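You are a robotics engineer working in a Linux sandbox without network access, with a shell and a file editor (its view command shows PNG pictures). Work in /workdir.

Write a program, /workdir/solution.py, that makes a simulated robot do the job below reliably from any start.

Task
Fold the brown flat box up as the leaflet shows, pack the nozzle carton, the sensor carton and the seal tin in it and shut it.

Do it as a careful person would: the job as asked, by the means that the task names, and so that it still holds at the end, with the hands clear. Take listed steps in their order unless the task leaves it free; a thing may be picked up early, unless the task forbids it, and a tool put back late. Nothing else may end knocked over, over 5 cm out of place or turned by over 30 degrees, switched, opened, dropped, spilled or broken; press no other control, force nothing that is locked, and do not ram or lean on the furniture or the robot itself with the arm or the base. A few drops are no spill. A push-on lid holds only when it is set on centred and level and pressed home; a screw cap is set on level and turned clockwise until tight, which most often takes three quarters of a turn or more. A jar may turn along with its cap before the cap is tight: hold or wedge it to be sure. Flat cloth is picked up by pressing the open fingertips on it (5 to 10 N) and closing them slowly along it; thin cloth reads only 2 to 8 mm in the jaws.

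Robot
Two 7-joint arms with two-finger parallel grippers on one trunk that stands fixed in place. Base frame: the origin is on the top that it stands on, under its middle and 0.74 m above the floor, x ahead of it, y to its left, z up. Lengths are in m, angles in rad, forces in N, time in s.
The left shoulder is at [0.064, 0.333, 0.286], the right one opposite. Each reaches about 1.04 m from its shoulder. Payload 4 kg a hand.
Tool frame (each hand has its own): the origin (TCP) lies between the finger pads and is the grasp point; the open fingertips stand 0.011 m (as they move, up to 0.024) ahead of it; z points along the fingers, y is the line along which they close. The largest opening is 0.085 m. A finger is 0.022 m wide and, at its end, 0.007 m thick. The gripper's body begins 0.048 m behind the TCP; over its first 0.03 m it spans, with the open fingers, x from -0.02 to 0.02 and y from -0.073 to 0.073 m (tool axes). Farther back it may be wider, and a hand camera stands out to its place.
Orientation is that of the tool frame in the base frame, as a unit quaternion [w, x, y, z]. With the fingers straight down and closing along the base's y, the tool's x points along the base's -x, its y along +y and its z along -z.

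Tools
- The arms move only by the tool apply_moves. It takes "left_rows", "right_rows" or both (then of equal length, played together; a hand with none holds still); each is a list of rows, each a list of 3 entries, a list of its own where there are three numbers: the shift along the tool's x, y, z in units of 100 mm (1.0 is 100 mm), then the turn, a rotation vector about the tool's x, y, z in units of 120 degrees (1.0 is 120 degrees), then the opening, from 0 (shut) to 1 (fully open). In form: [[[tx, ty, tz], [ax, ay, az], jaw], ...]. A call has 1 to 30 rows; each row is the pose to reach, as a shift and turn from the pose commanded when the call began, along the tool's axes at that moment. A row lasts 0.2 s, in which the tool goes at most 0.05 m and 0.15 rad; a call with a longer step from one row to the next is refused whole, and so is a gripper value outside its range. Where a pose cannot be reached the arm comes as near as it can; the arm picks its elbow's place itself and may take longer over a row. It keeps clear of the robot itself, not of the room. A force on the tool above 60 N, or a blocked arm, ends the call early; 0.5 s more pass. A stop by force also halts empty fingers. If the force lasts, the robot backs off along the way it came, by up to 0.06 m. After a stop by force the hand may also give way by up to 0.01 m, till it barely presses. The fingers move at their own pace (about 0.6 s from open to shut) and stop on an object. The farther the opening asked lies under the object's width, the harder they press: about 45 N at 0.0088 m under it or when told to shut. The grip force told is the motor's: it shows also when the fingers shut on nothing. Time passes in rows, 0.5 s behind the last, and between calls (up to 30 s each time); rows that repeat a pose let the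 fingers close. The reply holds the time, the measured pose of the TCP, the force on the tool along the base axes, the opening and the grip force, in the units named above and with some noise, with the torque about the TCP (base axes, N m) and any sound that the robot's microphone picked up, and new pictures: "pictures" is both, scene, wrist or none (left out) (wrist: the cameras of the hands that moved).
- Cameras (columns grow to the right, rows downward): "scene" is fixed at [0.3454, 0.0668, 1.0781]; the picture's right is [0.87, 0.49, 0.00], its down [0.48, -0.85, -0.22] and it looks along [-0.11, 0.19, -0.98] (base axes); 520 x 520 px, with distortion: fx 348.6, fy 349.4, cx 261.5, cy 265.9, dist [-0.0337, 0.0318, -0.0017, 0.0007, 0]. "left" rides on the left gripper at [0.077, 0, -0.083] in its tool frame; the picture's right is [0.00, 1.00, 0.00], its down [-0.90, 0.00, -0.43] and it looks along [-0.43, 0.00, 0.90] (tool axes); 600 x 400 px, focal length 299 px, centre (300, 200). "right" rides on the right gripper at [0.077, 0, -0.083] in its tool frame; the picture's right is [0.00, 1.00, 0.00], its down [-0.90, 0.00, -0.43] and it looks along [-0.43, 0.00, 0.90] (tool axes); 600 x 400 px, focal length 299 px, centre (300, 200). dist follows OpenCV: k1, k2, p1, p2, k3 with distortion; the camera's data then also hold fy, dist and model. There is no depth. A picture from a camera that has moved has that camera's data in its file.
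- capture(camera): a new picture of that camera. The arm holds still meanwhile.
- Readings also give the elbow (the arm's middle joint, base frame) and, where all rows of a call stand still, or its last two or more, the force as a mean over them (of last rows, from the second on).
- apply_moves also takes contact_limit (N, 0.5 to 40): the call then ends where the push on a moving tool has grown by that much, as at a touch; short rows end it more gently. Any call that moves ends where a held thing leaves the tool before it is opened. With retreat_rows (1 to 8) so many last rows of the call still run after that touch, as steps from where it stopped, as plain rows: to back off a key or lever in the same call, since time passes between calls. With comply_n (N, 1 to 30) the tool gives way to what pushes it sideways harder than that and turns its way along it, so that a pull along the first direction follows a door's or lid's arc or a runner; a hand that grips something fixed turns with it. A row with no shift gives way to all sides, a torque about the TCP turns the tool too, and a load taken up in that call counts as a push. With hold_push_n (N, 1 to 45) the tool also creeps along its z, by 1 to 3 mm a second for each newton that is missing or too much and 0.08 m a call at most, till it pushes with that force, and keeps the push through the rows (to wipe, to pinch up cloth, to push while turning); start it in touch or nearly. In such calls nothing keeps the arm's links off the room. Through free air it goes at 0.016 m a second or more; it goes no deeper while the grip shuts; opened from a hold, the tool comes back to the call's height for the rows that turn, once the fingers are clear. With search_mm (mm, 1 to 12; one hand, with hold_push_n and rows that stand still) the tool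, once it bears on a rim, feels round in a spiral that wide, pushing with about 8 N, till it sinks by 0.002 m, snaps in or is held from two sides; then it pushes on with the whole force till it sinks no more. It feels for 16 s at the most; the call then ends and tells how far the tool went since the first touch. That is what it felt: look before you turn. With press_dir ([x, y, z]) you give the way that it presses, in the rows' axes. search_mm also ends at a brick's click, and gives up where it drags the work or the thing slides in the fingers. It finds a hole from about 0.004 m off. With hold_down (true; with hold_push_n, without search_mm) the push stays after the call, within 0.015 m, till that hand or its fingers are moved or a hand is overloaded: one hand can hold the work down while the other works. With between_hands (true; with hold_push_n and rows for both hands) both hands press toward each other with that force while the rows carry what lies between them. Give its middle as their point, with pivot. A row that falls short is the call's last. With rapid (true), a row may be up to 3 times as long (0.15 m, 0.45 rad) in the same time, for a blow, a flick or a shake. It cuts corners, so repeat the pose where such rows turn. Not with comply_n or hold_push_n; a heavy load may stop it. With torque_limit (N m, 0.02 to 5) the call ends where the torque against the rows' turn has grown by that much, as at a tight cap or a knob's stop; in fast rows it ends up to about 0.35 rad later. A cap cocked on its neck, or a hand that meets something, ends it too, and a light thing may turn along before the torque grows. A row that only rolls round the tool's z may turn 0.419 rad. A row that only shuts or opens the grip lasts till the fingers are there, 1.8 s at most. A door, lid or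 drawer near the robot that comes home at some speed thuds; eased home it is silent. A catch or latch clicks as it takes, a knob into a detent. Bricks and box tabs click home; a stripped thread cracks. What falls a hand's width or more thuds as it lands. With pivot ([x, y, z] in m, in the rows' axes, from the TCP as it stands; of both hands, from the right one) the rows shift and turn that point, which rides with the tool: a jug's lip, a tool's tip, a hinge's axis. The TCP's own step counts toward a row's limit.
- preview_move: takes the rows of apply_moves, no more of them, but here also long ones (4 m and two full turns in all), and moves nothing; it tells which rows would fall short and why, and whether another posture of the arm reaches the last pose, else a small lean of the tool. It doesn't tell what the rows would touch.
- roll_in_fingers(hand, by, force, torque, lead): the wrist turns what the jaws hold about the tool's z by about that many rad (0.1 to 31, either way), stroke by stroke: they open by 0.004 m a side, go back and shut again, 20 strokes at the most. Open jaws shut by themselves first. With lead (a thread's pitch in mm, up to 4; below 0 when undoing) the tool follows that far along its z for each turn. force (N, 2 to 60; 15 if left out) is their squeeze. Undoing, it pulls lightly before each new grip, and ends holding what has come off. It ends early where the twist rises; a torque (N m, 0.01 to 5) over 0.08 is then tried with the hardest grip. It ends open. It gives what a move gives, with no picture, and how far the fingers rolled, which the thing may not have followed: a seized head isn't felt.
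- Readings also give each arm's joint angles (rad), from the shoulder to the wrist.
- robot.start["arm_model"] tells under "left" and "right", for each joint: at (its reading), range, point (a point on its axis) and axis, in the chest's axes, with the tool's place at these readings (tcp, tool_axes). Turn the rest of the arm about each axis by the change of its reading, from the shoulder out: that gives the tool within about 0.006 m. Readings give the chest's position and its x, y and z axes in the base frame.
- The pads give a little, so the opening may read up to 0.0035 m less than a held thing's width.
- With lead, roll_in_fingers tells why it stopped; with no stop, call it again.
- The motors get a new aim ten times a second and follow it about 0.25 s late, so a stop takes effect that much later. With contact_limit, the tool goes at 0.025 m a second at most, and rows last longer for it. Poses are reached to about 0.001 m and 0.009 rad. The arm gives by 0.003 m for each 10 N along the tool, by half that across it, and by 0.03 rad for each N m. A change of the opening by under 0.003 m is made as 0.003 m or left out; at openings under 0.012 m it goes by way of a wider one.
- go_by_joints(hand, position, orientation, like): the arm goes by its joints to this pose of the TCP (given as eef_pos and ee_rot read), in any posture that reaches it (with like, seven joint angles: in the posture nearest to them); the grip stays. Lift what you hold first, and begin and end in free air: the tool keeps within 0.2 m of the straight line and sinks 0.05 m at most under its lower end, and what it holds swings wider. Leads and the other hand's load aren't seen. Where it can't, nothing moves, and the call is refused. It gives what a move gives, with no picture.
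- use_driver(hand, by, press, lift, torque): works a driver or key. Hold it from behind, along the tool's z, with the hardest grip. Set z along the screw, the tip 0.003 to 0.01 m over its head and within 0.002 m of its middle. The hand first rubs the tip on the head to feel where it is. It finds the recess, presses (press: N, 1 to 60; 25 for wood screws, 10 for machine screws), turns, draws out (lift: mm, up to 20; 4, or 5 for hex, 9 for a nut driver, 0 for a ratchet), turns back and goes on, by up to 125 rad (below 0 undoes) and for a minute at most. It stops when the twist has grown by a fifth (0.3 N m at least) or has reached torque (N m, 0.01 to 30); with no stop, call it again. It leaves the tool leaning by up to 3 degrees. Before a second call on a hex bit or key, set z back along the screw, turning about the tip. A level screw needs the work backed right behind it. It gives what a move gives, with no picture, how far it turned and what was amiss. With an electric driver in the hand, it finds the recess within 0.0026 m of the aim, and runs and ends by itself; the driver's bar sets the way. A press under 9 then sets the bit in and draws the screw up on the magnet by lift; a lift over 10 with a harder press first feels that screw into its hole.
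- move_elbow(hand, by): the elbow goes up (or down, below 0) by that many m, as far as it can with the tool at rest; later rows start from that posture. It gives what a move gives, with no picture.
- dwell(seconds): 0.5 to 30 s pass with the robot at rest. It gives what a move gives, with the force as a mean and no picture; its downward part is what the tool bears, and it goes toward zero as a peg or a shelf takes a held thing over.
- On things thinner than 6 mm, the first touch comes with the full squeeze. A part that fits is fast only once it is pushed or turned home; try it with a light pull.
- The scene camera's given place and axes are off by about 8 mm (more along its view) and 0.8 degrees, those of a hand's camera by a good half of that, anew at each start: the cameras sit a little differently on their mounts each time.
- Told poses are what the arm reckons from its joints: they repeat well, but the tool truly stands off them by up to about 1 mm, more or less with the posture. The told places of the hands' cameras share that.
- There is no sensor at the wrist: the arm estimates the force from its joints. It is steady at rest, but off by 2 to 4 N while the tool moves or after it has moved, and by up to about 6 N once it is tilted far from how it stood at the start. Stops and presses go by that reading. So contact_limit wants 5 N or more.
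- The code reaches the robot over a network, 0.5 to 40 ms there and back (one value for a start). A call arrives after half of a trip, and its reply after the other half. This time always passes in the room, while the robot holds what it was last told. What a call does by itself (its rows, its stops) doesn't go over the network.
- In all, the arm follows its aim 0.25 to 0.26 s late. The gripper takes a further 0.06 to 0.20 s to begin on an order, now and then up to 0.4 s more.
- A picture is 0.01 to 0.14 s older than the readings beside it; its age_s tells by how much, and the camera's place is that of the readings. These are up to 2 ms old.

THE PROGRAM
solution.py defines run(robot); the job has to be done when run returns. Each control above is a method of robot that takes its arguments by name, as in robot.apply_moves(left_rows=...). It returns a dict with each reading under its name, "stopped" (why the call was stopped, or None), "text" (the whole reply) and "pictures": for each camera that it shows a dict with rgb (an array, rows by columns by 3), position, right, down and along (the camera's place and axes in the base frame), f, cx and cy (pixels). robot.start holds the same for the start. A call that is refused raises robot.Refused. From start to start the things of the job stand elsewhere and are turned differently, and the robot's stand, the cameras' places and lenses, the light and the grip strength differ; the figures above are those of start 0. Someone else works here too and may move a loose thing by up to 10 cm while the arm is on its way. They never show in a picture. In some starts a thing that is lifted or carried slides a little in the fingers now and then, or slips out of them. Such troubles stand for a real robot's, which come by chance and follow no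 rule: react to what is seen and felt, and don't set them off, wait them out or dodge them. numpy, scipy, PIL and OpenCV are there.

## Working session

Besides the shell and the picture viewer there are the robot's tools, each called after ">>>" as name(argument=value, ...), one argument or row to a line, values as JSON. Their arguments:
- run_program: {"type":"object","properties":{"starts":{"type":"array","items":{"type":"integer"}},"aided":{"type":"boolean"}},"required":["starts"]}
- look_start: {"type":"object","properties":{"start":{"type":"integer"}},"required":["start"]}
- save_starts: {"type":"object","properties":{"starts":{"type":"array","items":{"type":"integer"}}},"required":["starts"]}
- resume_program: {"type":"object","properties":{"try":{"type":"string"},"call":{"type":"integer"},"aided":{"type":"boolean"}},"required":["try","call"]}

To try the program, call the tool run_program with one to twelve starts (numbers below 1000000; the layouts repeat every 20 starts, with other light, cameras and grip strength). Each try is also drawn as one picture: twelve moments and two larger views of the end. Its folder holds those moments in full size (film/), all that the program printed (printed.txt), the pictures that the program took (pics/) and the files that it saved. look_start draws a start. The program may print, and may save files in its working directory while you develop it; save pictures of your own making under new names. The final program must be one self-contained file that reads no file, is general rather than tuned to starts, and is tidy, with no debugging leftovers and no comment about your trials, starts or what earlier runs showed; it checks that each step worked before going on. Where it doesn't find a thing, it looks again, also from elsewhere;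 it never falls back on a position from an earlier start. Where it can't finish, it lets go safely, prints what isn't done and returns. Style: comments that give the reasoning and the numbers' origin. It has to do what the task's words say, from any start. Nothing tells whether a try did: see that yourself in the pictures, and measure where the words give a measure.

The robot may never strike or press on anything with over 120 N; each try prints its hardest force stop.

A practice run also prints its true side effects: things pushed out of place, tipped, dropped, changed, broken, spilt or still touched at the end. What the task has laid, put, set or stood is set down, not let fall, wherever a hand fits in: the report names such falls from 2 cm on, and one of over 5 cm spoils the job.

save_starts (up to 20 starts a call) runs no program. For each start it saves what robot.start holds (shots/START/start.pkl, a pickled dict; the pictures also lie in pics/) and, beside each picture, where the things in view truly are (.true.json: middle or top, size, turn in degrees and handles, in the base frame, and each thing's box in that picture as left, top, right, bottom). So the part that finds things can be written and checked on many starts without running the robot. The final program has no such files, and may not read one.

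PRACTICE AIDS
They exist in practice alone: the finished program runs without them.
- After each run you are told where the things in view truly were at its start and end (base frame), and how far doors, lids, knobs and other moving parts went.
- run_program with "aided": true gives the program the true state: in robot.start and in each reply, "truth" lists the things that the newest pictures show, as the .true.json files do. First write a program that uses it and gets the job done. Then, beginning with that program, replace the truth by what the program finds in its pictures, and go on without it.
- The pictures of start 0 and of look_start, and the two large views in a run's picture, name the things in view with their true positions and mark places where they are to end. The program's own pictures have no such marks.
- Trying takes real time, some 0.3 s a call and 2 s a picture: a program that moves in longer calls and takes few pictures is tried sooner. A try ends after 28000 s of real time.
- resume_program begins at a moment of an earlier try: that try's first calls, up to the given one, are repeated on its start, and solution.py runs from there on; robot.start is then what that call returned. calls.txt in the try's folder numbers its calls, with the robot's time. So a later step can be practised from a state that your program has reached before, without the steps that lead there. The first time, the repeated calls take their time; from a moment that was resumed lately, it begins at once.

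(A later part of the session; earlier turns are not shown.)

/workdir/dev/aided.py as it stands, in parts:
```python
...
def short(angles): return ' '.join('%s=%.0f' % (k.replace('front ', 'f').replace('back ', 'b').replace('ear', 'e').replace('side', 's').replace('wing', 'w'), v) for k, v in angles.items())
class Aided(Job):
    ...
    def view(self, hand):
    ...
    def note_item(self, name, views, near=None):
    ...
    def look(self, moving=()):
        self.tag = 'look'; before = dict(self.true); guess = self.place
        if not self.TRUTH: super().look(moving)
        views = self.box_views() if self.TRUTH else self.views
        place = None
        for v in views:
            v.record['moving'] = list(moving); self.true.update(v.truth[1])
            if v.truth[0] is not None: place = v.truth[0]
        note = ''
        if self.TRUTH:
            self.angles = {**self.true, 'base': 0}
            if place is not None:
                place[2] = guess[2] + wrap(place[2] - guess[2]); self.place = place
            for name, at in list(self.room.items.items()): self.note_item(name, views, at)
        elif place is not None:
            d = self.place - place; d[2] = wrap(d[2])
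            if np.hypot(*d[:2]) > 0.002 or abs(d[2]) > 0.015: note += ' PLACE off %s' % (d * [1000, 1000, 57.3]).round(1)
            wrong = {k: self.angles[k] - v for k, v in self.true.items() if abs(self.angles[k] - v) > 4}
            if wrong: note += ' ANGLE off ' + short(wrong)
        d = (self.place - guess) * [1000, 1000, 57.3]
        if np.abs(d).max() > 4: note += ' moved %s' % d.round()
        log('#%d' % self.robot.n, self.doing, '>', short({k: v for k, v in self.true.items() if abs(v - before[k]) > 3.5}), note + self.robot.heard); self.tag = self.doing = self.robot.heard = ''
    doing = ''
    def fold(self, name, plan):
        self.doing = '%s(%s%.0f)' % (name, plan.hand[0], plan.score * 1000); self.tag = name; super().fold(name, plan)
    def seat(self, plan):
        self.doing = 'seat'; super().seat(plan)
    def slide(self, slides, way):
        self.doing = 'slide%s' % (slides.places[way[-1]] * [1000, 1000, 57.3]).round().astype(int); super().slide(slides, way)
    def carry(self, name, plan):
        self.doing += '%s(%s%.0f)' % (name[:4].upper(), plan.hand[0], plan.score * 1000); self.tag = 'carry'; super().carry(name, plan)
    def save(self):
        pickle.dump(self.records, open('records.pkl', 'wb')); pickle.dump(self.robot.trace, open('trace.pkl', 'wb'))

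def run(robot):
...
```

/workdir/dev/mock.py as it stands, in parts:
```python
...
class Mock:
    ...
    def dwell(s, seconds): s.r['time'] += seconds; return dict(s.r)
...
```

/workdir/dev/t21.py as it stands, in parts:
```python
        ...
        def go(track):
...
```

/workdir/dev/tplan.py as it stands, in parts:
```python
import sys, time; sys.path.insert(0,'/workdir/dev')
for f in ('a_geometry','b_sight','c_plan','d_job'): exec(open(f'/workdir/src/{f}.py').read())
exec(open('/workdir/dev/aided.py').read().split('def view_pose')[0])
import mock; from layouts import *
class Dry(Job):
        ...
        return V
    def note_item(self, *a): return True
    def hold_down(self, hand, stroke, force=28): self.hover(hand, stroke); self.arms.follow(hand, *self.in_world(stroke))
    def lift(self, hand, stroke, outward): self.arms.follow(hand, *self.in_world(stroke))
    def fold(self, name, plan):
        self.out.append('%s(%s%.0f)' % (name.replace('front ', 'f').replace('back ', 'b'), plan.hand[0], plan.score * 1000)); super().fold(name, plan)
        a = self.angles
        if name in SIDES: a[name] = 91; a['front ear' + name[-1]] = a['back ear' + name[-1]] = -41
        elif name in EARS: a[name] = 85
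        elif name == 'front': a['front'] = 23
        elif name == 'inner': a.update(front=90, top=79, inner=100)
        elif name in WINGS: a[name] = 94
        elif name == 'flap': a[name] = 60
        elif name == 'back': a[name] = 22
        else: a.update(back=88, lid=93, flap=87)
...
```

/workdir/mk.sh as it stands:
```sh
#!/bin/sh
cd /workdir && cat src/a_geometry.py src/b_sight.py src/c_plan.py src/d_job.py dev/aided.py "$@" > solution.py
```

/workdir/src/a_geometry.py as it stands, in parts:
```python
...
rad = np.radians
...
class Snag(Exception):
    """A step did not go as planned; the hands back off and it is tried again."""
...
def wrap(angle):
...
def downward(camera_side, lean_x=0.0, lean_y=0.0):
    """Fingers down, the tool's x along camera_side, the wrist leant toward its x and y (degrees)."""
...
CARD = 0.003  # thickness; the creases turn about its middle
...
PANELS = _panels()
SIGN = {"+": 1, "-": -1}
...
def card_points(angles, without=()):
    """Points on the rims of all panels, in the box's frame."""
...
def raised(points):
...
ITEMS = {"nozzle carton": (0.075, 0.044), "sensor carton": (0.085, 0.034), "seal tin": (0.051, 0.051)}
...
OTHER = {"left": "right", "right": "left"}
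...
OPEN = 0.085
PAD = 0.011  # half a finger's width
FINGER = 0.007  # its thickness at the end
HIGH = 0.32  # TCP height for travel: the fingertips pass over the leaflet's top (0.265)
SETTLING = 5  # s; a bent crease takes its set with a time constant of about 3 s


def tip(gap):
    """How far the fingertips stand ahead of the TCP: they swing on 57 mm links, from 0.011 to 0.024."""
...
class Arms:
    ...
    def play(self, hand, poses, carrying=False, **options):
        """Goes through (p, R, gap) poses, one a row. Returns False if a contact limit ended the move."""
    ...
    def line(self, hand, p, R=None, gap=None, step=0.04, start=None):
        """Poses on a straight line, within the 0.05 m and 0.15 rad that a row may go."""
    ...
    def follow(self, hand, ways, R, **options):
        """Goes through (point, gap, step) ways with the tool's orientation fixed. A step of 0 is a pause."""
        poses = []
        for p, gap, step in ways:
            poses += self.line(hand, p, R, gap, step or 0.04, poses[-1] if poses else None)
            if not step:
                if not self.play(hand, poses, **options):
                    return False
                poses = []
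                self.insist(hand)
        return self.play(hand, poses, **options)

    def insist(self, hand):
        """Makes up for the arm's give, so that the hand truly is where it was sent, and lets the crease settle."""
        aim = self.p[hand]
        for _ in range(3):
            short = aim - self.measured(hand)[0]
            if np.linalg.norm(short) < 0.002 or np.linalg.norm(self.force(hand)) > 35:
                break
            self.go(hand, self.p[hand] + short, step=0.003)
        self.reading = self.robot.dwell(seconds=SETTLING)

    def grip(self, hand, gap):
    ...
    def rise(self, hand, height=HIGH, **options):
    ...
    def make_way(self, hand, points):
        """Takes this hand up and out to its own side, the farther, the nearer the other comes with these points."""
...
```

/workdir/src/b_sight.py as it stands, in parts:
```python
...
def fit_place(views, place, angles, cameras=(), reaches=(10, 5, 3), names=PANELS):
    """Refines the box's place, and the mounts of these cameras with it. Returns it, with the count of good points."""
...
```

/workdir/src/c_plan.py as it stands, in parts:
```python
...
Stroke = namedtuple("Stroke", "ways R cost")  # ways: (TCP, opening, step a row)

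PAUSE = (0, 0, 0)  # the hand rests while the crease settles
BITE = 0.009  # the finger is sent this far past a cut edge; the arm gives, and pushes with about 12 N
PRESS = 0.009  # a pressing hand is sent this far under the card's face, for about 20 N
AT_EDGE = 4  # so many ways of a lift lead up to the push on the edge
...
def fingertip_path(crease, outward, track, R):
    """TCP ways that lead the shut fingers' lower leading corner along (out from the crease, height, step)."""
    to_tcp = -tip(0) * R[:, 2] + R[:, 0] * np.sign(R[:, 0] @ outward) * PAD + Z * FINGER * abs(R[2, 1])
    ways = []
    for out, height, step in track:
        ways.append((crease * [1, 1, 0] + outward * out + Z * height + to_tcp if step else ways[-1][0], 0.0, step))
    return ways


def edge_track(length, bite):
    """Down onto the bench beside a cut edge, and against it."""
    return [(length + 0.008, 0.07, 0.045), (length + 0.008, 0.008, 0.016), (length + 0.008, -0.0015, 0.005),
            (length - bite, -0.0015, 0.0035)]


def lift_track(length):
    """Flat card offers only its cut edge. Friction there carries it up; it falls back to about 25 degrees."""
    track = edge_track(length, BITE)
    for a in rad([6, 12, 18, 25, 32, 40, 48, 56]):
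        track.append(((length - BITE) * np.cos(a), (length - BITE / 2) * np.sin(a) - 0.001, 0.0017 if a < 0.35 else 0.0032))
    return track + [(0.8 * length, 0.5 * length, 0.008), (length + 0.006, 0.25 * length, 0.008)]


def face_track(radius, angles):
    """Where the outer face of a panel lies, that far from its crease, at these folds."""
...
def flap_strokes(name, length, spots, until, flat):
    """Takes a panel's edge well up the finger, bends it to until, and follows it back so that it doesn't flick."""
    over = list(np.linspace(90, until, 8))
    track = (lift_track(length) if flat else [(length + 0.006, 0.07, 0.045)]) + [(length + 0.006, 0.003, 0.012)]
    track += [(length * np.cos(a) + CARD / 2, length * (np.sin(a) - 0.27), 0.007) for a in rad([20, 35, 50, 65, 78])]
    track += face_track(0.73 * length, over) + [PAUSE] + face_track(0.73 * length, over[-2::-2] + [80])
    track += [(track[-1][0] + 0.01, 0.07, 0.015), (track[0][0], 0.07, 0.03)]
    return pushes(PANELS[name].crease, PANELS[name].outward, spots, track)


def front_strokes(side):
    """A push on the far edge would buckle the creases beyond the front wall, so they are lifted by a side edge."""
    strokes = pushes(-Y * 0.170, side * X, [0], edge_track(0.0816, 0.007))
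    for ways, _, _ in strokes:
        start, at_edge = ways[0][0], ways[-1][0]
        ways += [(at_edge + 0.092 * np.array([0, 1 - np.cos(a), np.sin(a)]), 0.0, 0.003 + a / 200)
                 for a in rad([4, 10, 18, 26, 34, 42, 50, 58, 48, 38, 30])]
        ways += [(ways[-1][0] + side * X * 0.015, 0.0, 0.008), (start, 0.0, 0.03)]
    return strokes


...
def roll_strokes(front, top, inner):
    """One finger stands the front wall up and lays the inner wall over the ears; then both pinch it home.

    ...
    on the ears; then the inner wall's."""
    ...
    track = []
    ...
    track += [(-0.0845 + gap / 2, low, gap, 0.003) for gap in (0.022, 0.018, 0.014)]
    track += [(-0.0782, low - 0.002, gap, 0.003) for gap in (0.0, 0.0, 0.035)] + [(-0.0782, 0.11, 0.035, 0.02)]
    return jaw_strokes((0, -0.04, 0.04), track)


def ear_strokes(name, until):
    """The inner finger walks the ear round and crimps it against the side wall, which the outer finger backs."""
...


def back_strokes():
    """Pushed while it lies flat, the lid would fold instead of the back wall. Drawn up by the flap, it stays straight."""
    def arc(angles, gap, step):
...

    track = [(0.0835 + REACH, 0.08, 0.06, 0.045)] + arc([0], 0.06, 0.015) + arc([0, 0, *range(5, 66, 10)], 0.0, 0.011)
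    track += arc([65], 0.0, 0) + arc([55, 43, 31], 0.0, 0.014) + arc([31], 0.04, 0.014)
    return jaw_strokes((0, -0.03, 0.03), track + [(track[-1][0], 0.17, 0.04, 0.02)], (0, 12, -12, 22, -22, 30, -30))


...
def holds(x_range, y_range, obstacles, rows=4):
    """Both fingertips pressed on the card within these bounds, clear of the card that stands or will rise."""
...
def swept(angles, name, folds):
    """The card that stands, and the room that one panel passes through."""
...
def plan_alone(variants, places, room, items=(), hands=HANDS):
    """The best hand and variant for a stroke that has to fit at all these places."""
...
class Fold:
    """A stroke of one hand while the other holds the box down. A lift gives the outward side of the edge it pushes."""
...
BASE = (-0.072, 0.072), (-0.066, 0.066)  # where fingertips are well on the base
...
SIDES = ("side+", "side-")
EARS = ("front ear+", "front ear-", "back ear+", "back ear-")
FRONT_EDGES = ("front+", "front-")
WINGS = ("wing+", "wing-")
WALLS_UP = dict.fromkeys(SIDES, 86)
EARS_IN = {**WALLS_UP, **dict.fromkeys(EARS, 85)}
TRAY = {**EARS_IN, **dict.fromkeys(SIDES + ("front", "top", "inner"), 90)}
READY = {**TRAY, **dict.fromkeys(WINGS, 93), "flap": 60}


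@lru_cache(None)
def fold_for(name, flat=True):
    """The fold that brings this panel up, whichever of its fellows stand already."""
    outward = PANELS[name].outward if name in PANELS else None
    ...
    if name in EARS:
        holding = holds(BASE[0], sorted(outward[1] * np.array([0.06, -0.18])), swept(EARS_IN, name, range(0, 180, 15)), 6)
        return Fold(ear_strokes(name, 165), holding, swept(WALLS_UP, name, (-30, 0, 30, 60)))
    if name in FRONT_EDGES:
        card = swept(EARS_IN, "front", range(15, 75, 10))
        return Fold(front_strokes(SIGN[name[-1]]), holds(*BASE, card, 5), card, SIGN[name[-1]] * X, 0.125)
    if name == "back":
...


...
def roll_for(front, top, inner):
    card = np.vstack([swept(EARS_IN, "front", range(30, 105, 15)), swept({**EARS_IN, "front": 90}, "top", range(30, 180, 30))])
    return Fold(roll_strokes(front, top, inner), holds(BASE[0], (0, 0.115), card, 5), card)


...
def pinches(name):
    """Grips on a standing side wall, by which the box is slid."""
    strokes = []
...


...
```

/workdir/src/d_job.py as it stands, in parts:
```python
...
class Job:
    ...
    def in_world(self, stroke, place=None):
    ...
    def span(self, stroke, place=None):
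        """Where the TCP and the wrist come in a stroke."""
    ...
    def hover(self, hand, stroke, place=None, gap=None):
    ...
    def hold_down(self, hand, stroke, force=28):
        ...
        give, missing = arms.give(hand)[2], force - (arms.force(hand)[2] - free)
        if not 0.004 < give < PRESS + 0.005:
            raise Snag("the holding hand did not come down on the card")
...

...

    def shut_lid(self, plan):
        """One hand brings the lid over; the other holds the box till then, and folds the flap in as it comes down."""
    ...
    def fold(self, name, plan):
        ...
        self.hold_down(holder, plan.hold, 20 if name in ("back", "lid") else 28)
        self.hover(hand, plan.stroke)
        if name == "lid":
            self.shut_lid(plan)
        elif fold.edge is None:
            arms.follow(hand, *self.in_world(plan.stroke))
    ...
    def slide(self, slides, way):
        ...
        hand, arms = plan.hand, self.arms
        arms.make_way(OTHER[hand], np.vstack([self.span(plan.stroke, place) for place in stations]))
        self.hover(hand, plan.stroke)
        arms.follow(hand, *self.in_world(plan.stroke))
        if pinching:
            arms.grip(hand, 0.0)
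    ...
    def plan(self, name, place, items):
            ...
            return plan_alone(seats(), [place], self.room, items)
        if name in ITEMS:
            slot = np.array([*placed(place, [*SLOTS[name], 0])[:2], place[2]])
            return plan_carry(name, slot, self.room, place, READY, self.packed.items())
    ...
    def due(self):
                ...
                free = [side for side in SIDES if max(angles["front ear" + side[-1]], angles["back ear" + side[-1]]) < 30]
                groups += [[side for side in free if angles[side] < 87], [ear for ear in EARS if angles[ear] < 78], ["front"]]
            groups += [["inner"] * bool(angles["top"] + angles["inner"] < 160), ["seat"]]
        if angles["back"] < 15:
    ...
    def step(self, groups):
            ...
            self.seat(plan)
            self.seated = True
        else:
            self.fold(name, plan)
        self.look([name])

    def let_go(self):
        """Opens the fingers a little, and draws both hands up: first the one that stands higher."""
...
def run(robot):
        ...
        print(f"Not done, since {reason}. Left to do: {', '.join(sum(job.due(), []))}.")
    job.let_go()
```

View /workdir/start0/pics/000_scene.png

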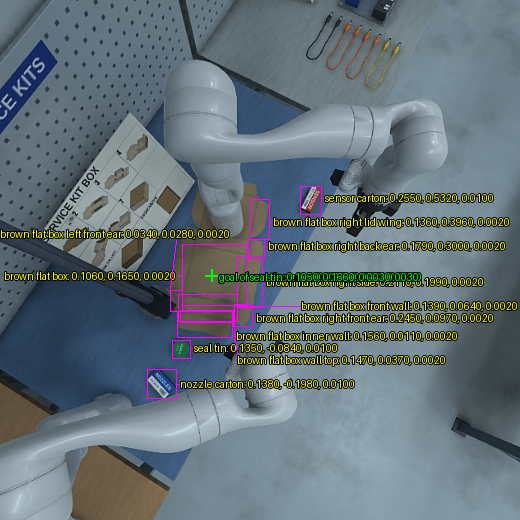

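```bash
cd /workdir; cp -r src src_old2; python3 - <<'E'
import re
def sub(f, a, b, n=1):
    s = open(f).read(); assert s.count(a) >= 1, (f, a); assert n != 1 or s.count(a) == 1, (f, a, s.count(a)); open(f, 'w').write(s.replace(a, b))
A, B, C, D = ('src/%s.py' % n for n in ('a_geometry', 'b_sight', 'c_plan', 'd_job'))
sub(A, '''SETTLING = 5  # s; a bent crease takes its set with a time constant of about 3 s
''', '''SETTLING = 5  # s; a bent crease takes its set with a time constant of about 3 s
REST, INSIST = 0, -1  # given as a way's step: the hand waits there; or first makes up for the arm's give
''')
sub(A, '''        """Goes through (point, gap, step) ways with the tool's orientation fixed. A step of 0 is a pause."""
        poses = []
        for p, gap, step in ways:
            poses += self.line(hand, p, R, gap, step or 0.04, poses[-1] if poses else None)
            if not step:
                if not self.play(hand, poses, **options):
                    return False
                poses = []
                self.insist(hand)
        return self.play(hand, poses, **options)

    def insist(self, hand):
        """Makes up for the arm's give, so that the hand truly is where it was sent, and lets the crease settle."""
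''', '''        """Goes through (point, gap, step a row) ways with the tool's orientation fixed."""
        poses = []
        for p, gap, step in ways:
            if step > 0:
                poses += self.line(hand, p, R, gap, step, poses[-1] if poses else None)
                continue
            if not self.play(hand, poses, **options):
                return False
            poses = []
            if step == INSIST:
                self.insist(hand)
            self.reading = self.robot.dwell(seconds=SETTLING)
        return self.play(hand, poses, **options)

    def insist(self, hand):
        """Pushes on till the hand truly is where it was sent."""
''')
sub(A, '''            self.go(hand, self.p[hand] + short, step=0.003)
        self.reading = self.robot.dwell(seconds=SETTLING)
''', '''            self.go(hand, self.p[hand] + short, step=0.003)
''')
sub(C, '''PAUSE = (0, 0, 0)  # the hand rests while the crease settles
BITE = 0.009  # the finger is sent this far past a cut edge; the arm gives, and pushes with about 12 N
''', '''BITE = 0.012  # the finger is sent this far past a cut edge; the arm gives, and pushes with about 15 N
''')
sub(C, "to_tcp if step else ways[-1][0]", "to_tcp if step > 0 else ways[-1][0]")
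sub(C, '''    """Down onto the bench beside a cut edge, and against it."""
    return [(length + 0.008, 0.07, 0.045), (length + 0.008, 0.008, 0.016), (length + 0.008, -0.0015, 0.005),
            (length - bite, -0.0015, 0.0035)]
''', '''    """Down beside a cut edge, and against it. Pressed on the bench, the finger's corner gets under the card's."""
    return [(length + 0.008, 0.07, 0.045), (length + 0.008, 0.008, 0.016), (length + 0.008, -0.0035, 0.005),
            (length - bite, -0.0035, 0.004)]
''')
sub(C, '''        track.append(((length - BITE) * np.cos(a), (length - BITE / 2) * np.sin(a) - 0.001, 0.0017 if a < 0.35 else 0.0032))
''', '''        bite = np.interp(a, rad([20, 45]), [BITE, 0.007])
        track.append(((length - bite) * np.cos(a), (length - bite / 2) * np.sin(a) - 0.002, 0.0055))
''')
sub(C, '''    track += face_track(0.73 * length, over) + [PAUSE] + face_track(0.73 * length, over[-2::-2] + [80])
    track += [(track[-1][0] + 0.01, 0.07, 0.015), (track[0][0], 0.07, 0.03)]
    return''', '''    track += face_track(0.73 * length, over) + [(0, 0, INSIST)] + face_track(0.73 * length, over[-2::-2] + [80])
    track += [(track[-1][0] + 0.01, 0.07, 0.015)]
    if name in SIDES:
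        # A crease sticks anywhere within 7 degrees of its rest. A side that leans in would drive
        # its ears' tips into the base, so the finger goes over it and leaves it leaning out a little.
        inside = -2 * PAD - 0.012
        track += [(inside, 0.065, 0.02), (inside, 0.036, 0.015), (inside + 0.014, 0.036, 0.004), (inside, 0.036, 0.008),
                  (inside, 0.07, 0.02)]
    track += [(track[0][0], 0.07, 0.03)]
    return''')
sub(C, "edge_track(0.0816, 0.007))", "edge_track(0.0816, 0.008))")
sub(C, "0.0, 0.003 + a / 200)\n                 for a in rad([4, 10, 18, 26, 34, 42, 50, 58, 48, 38, 30])]",
       "0.0, 0.0075)\n                 for a in rad([4, 12, 21, 30, 39, 49, 58, 49, 39, 30])]")
sub(C, '''    track += [(-0.0782, low - 0.002, gap, 0.003) for gap in (0.0, 0.0, 0.035)] + [(-0.0782, 0.11, 0.035, 0.02)]
''', '''    track += [(-0.0782, low - 0.002, gap, 0.003) for gap in (0.012, 0.035)] + [(-0.0782, 0.11, 0.035, 0.02)]
''')
s = open(C).read()
a, b = s.index("def ear_strokes("), s.index("def back_strokes(")
s = s[:a] + '''def ear_stroke(name, R, until):
    """The inner finger walks the ear round and crimps it against the side wall, which the outer finger backs."""
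    side, outward = SIGN[name[-1]] * X, PANELS[name].outward
    crease = side * 0.0865 + outward * 0.078 + Z * 0.022
    across = R[:, 1] * np.sign(R[:, 1] @ side)
    # The corners of a pad, at the finger's end and level with the wall's upper edge.
    pad = np.array([x * R[:, 0] - up * R[:, 2] for x, up in product((-PAD, PAD), (0, 0.027))])
    finger = np.vstack([pad, pad - across * FINGER])

    def way(fold, slack):
        a = rad(fold)
        ear, face = outward * np.cos(a) - side * np.sin(a), side * np.cos(a) + outward * np.sin(a)
        inner = 0.039 * ear + (CARD / 2 - (finger @ face).min()) * face
        gap = max(0.014, (CARD / 2 + slack - inner @ side - (pad @ side).min()) / (across @ side))
        return crease + inner + across * gap / 2 - tip(gap) * R[:, 2], gap, 0.009

    # Folding the side wall over has bent the ear outward. The outer finger has to pass the wall's end before it closes in.
    there = [way(fold, np.interp(fold, [100, 140], [0.009, 0])) for fold in np.linspace(-55, until, 19)]
    back = [way(fold, 0) for fold in np.linspace(until, 88, 7)[1:]] + [way(78, 0.005)]
    (first, gap, _), (last, wide, _) = there[0], back[-1]
    return [(first + Z * 0.06, gap, 0.04), (first, gap, 0.012), *there[1:], (*there[-1][:2], REST), *back,
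            (last + Z * 0.06, wide, 0.015), (first + Z * 0.06, gap, 0.03)]


def ear_strokes(name):
    """A finger that leans in meets the ear at its top, and is the likelier to push the side wall over."""
    strokes = []
    for camera, lean_x, lean_y in product((Y, -Y), (0, 12, -12, 22, -22), (0, 10, -10, 18, -18)):
        R = downward(camera, lean_x, lean_y)
        inward = max(SIGN[name[-1]] * R[0, 2], 0)
        strokes.append(Stroke(ear_stroke(name, R, 165), R, 0.0002 * (abs(lean_x) + abs(lean_y)) + 0.02 * inward))
    return strokes


''' + s[b:]
open(C, 'w').write(s)
sub(C, "arc([65], 0.0, 0)", "arc([65], 0.0, INSIST)")
sub(C, '''READY = {**TRAY, **dict.fromkeys(WINGS, 93), "flap": 60}
''', '''READY = {**TRAY, **dict.fromkeys(WINGS, 93), "flap": 60}


def ears_at(folds):
    return raised(np.vstack([card_points({**WALLS_UP, **dict.fromkeys(EARS, fold)}) for fold in folds]))
''')
sub(C, '''        holding = holds(BASE[0], sorted(outward[1] * np.array([0.06, -0.18])), swept(EARS_IN, name, range(0, 180, 15)), 6)
        return Fold(ear_strokes(name, 165), holding''', '''        card = np.vstack([swept(EARS_IN, name, range(0, 180, 15)), ears_at(range(-45, 110, 25))])
        holding = holds(BASE[0], sorted(outward[1] * np.array([0.06, -0.18])), card, 6)
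        return Fold(ear_strokes(name), holding''')
sub(C, '''        return Fold(front_strokes(SIGN[name[-1]]), holds(*BASE, card, 5), card,''', '''        return Fold(front_strokes(SIGN[name[-1]]), holds(*BASE, np.vstack([card, ears_at([103])]), 5), card,''')
sub(C, '''    return Fold(roll_strokes(front, top, inner), holds(BASE[0], (0, 0.115), card, 5), card)''',
       '''    return Fold(roll_strokes(front, top, inner), holds(BASE[0], (0, 0.115), np.vstack([card, ears_at([103])]), 5), card)''')
sub(C, '''    """Grips on a standing side wall, by which the box is slid."""''', '''    """Grips on a standing side wall, which set it upright, and by which the box is slid."""''')
sub(C, 'EARS = ("front ear+"', 'UPRIGHTS = ("upright+", "upright-")\nEARS = ("front ear+"')

sub(D, '''    def hold_down(self, hand, stroke, force=28):
        """The arm's stiffness varies with its posture, from 2 to 3 N a mm, so the push is trimmed by the force reading."""
        arms = self.arms
        self.hover(hand, stroke)
''', '''    def approach(self, hand, stroke):
        """Takes a last picture from above the stroke, since the box may have been shifted meanwhile."""
        self.hover(hand, stroke, gap=OPEN)
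        self.confirm(self.view(hand))

    def confirm(self, view):
        place, count = fit_place([view], self.place, self.angles)
        self.place = place

    def hold_down(self, hand, stroke, force):
        """The arm's stiffness varies with its posture, from 2 to 3 N a mm, so the push is trimmed by the force reading."""
        arms = self.arms
        self.approach(hand, stroke)
''')
sub(D, "if not 0.004 < give < PRESS + 0.005:", "if not 0.005 < give < PRESS + 0.004:")
sub(D, '''        self.hover(hand, plan.stroke)
        if name == "lid":
            self.shut_lid(plan)
''', '''        self.approach(hand, plan.stroke)
        if name == "lid":
            self.shut_lid(plan)
        elif name == "inner":
            self.roll(hand, plan.stroke)
''')
sub(D, '''    def shut_lid(self, plan):''', '''    def roll(self, hand, stroke):
        arms = self.arms
        ways, R = self.in_world(stroke)
        arms.follow(hand, ways[:-2], R)
        arms.grip(hand, 0.0)
        arms.follow(hand, [(None, None, REST)] + ways[-2:], R)

    def shut_lid(self, plan):''')
sub(D, '''    def seat(self, plan):
        arms = self.arms
        arms.make_way(OTHER[plan.hand], self.span(plan.stroke))
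        self.hover(plan.hand, plan.stroke)
        arms.follow(plan.hand, *self.in_world(plan.stroke))
''', '''    def descend(self, plan, stations):
        """Makes a stroke that needs no second hand, which keeps off all these places of the box."""
        self.arms.make_way(OTHER[plan.hand], np.vstack([self.span(plan.stroke, place) for place in stations]))
        self.approach(plan.hand, plan.stroke)
        self.arms.follow(plan.hand, *self.in_world(plan.stroke))

    def set_upright(self, plan):
        self.descend(plan, [self.place])
        for gap in (0.0, 0.03):
            self.arms.grip(plan.hand, gap)
        self.arms.rise(plan.hand)

    def seat(self, plan):
        arms = self.arms
        self.descend(plan, [self.place])
''')
sub(D, '''        arms.make_way(OTHER[hand], np.vstack([self.span(plan.stroke, place) for place in stations]))
        self.hover(hand, plan.stroke)
        arms.follow(hand, *self.in_world(plan.stroke))
        if pinching:''', '''        self.descend(plan, stations)
        if pinching:''')
sub(D, '''        if name in ITEMS:
            slot =''', '''        if name in UPRIGHTS:
            return plan_alone(pinches("side" + name[-1]), [place], self.room, items)
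        if name in ITEMS:
            slot =''')
sub(D, '''                groups += [[side for side in free if angles[side] < 87], [ear for ear in EARS if angles[ear] < 78], ["front"]]
''', '''                ears = [ear for ear in EARS if angles[ear] < 78]
                # A side that leans in jams its first ear; one that leans out puts its ear in the inner wall's way.
                askew = [side for side in SIDES if (angles[side] > 93 if side in free else angles[side] < 85 and not ears)]
                groups += [[side for side in free if angles[side] < 79],
                           ["upright" + side[-1] for side in askew if self.tries["upright" + side[-1]] < 2], ears, ["front"]]
''')
sub(D, '''            self.seated = True
''', '''            self.seated = True
        elif name in UPRIGHTS:
            self.set_upright(plan)
''')
sub(D, '''    job.let_go()''', '''    try:
        job.let_go()
    except Snag as snag:
        print(f"The hands are not clear: {snag}.")''')
sub('dev/aided.py', '''    doing = ''
''', '''    doing = ''
    def confirm(self, view):
        view.record['tag'] = 'confirm'; place = view.truth[0]
        if not self.TRUTH: return super().confirm(view)
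        if place is not None:
            place[2] = self.place[2] + wrap(place[2] - self.place[2]); d = (place - self.place) * [1000, 1000, 57.3]
            if np.abs(d).max() > 2.5: self.doing += ' shift%s' % d.round().astype(int)
            if np.abs(d).max() > 12: raise Snag('the box has moved')
            self.place = place
    def set_upright(self, plan):
        self.doing = 'upright'; super().set_upright(plan)
''')
sub('dev/aided.py', "self.doing, '>', short({k: v for k, v in self.true.items() if abs(v - before[k]) > 3.5})", "self.doing.replace('front ', 'f').replace('back ', 'b'), short({k: v for k, v in self.true.items() if abs(v - before[k]) > 2.5})")
sub('dev/tplan.py', "    def note_item(self, *a)", "    def confirm(self, view): pass\n    def note_item(self, *a)")
sub('dev/tplan.py', "a[name] = 91", "a[name] = 86")
E
OMP_NUM_THREADS=1 timeout 500 python3 dev/tplan.py 2 15 & OMP_NUM_THREADS=1 timeout 500 python3 dev/tplan.py 3 11; wait
```

```text
3 [183 -46 158] side-(r15) SLIDE[275 25 -14|l20] side+(l15) bear+(r20) fear-(l18) fear+(l16) bear-(r9) front(l6) inner(l20) wing+(l14) flap(r11) SLIDE[275 100 -21|l20] wing-(r17) NOZZ(r13) SENS(r2) SEAL(r15) back(r11) SLIDE[305 -50 0|r20] lid(r19) | sim 760 cpu 77 pics 60
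2 [218 -82 -4] DRAG~[245 25 -4|l20] DRAG[260 50 -4|l20] side+(r16) SLIDE[275 0 14|l20] side-(r13) fear+(r20) bear+(l20) bear-(l18) fear-(r17) front(r6) inner(r20) wing-(r14) flap(l11) wing+(l8) NOZZ(r5) SENS(l6) SEAL(l15) back(l12) lid(l6) | sim 716 cpu 92 pics 60
11 [35 154 -5] DRAG[140 100 -5|r20] DRAG[140 100 -5|r20] side+(l4) SLIDE[80 75 -56|r20] side-(r-7) bear+(r5) SLIDE[80 300 -14|r0] fear+(r13) SLIDE[110 175 28|r12] bear-(r3) SLIDE[110 100 49|r18] fear-(r-4) front(l9) SLIDE[140 50 0|r20] inner(r8) SEAL>[-160 540](l20) SLIDE[110 -100 -21|l20] flap(l16) wing+(l13) wing-(r6) NOZZ(l-2) SENS(l6) SEAL(l15) SLIDE[20 -175 -56|l15] back(l6) lid(l6) | sim 1043 cpu 48 pics 79
15 [229 128 8] side+(l16) side-(r9) bear+(l18) fear+(r12) fear-(r11) NOZZ>[280 580](l20) SLIDE[275 -50 7|l20] bear-(l20) front(r6) inner(r19) wing+(l16) wing-(r15) flap(l14) NOZZ(l15) SENS(l6) SEAL(r15) back(l14) lid(l5) | sim 751 cpu 87 pics 55
```

```bash
cd /workdir; ./mk.sh
```

```text
(no output)
```

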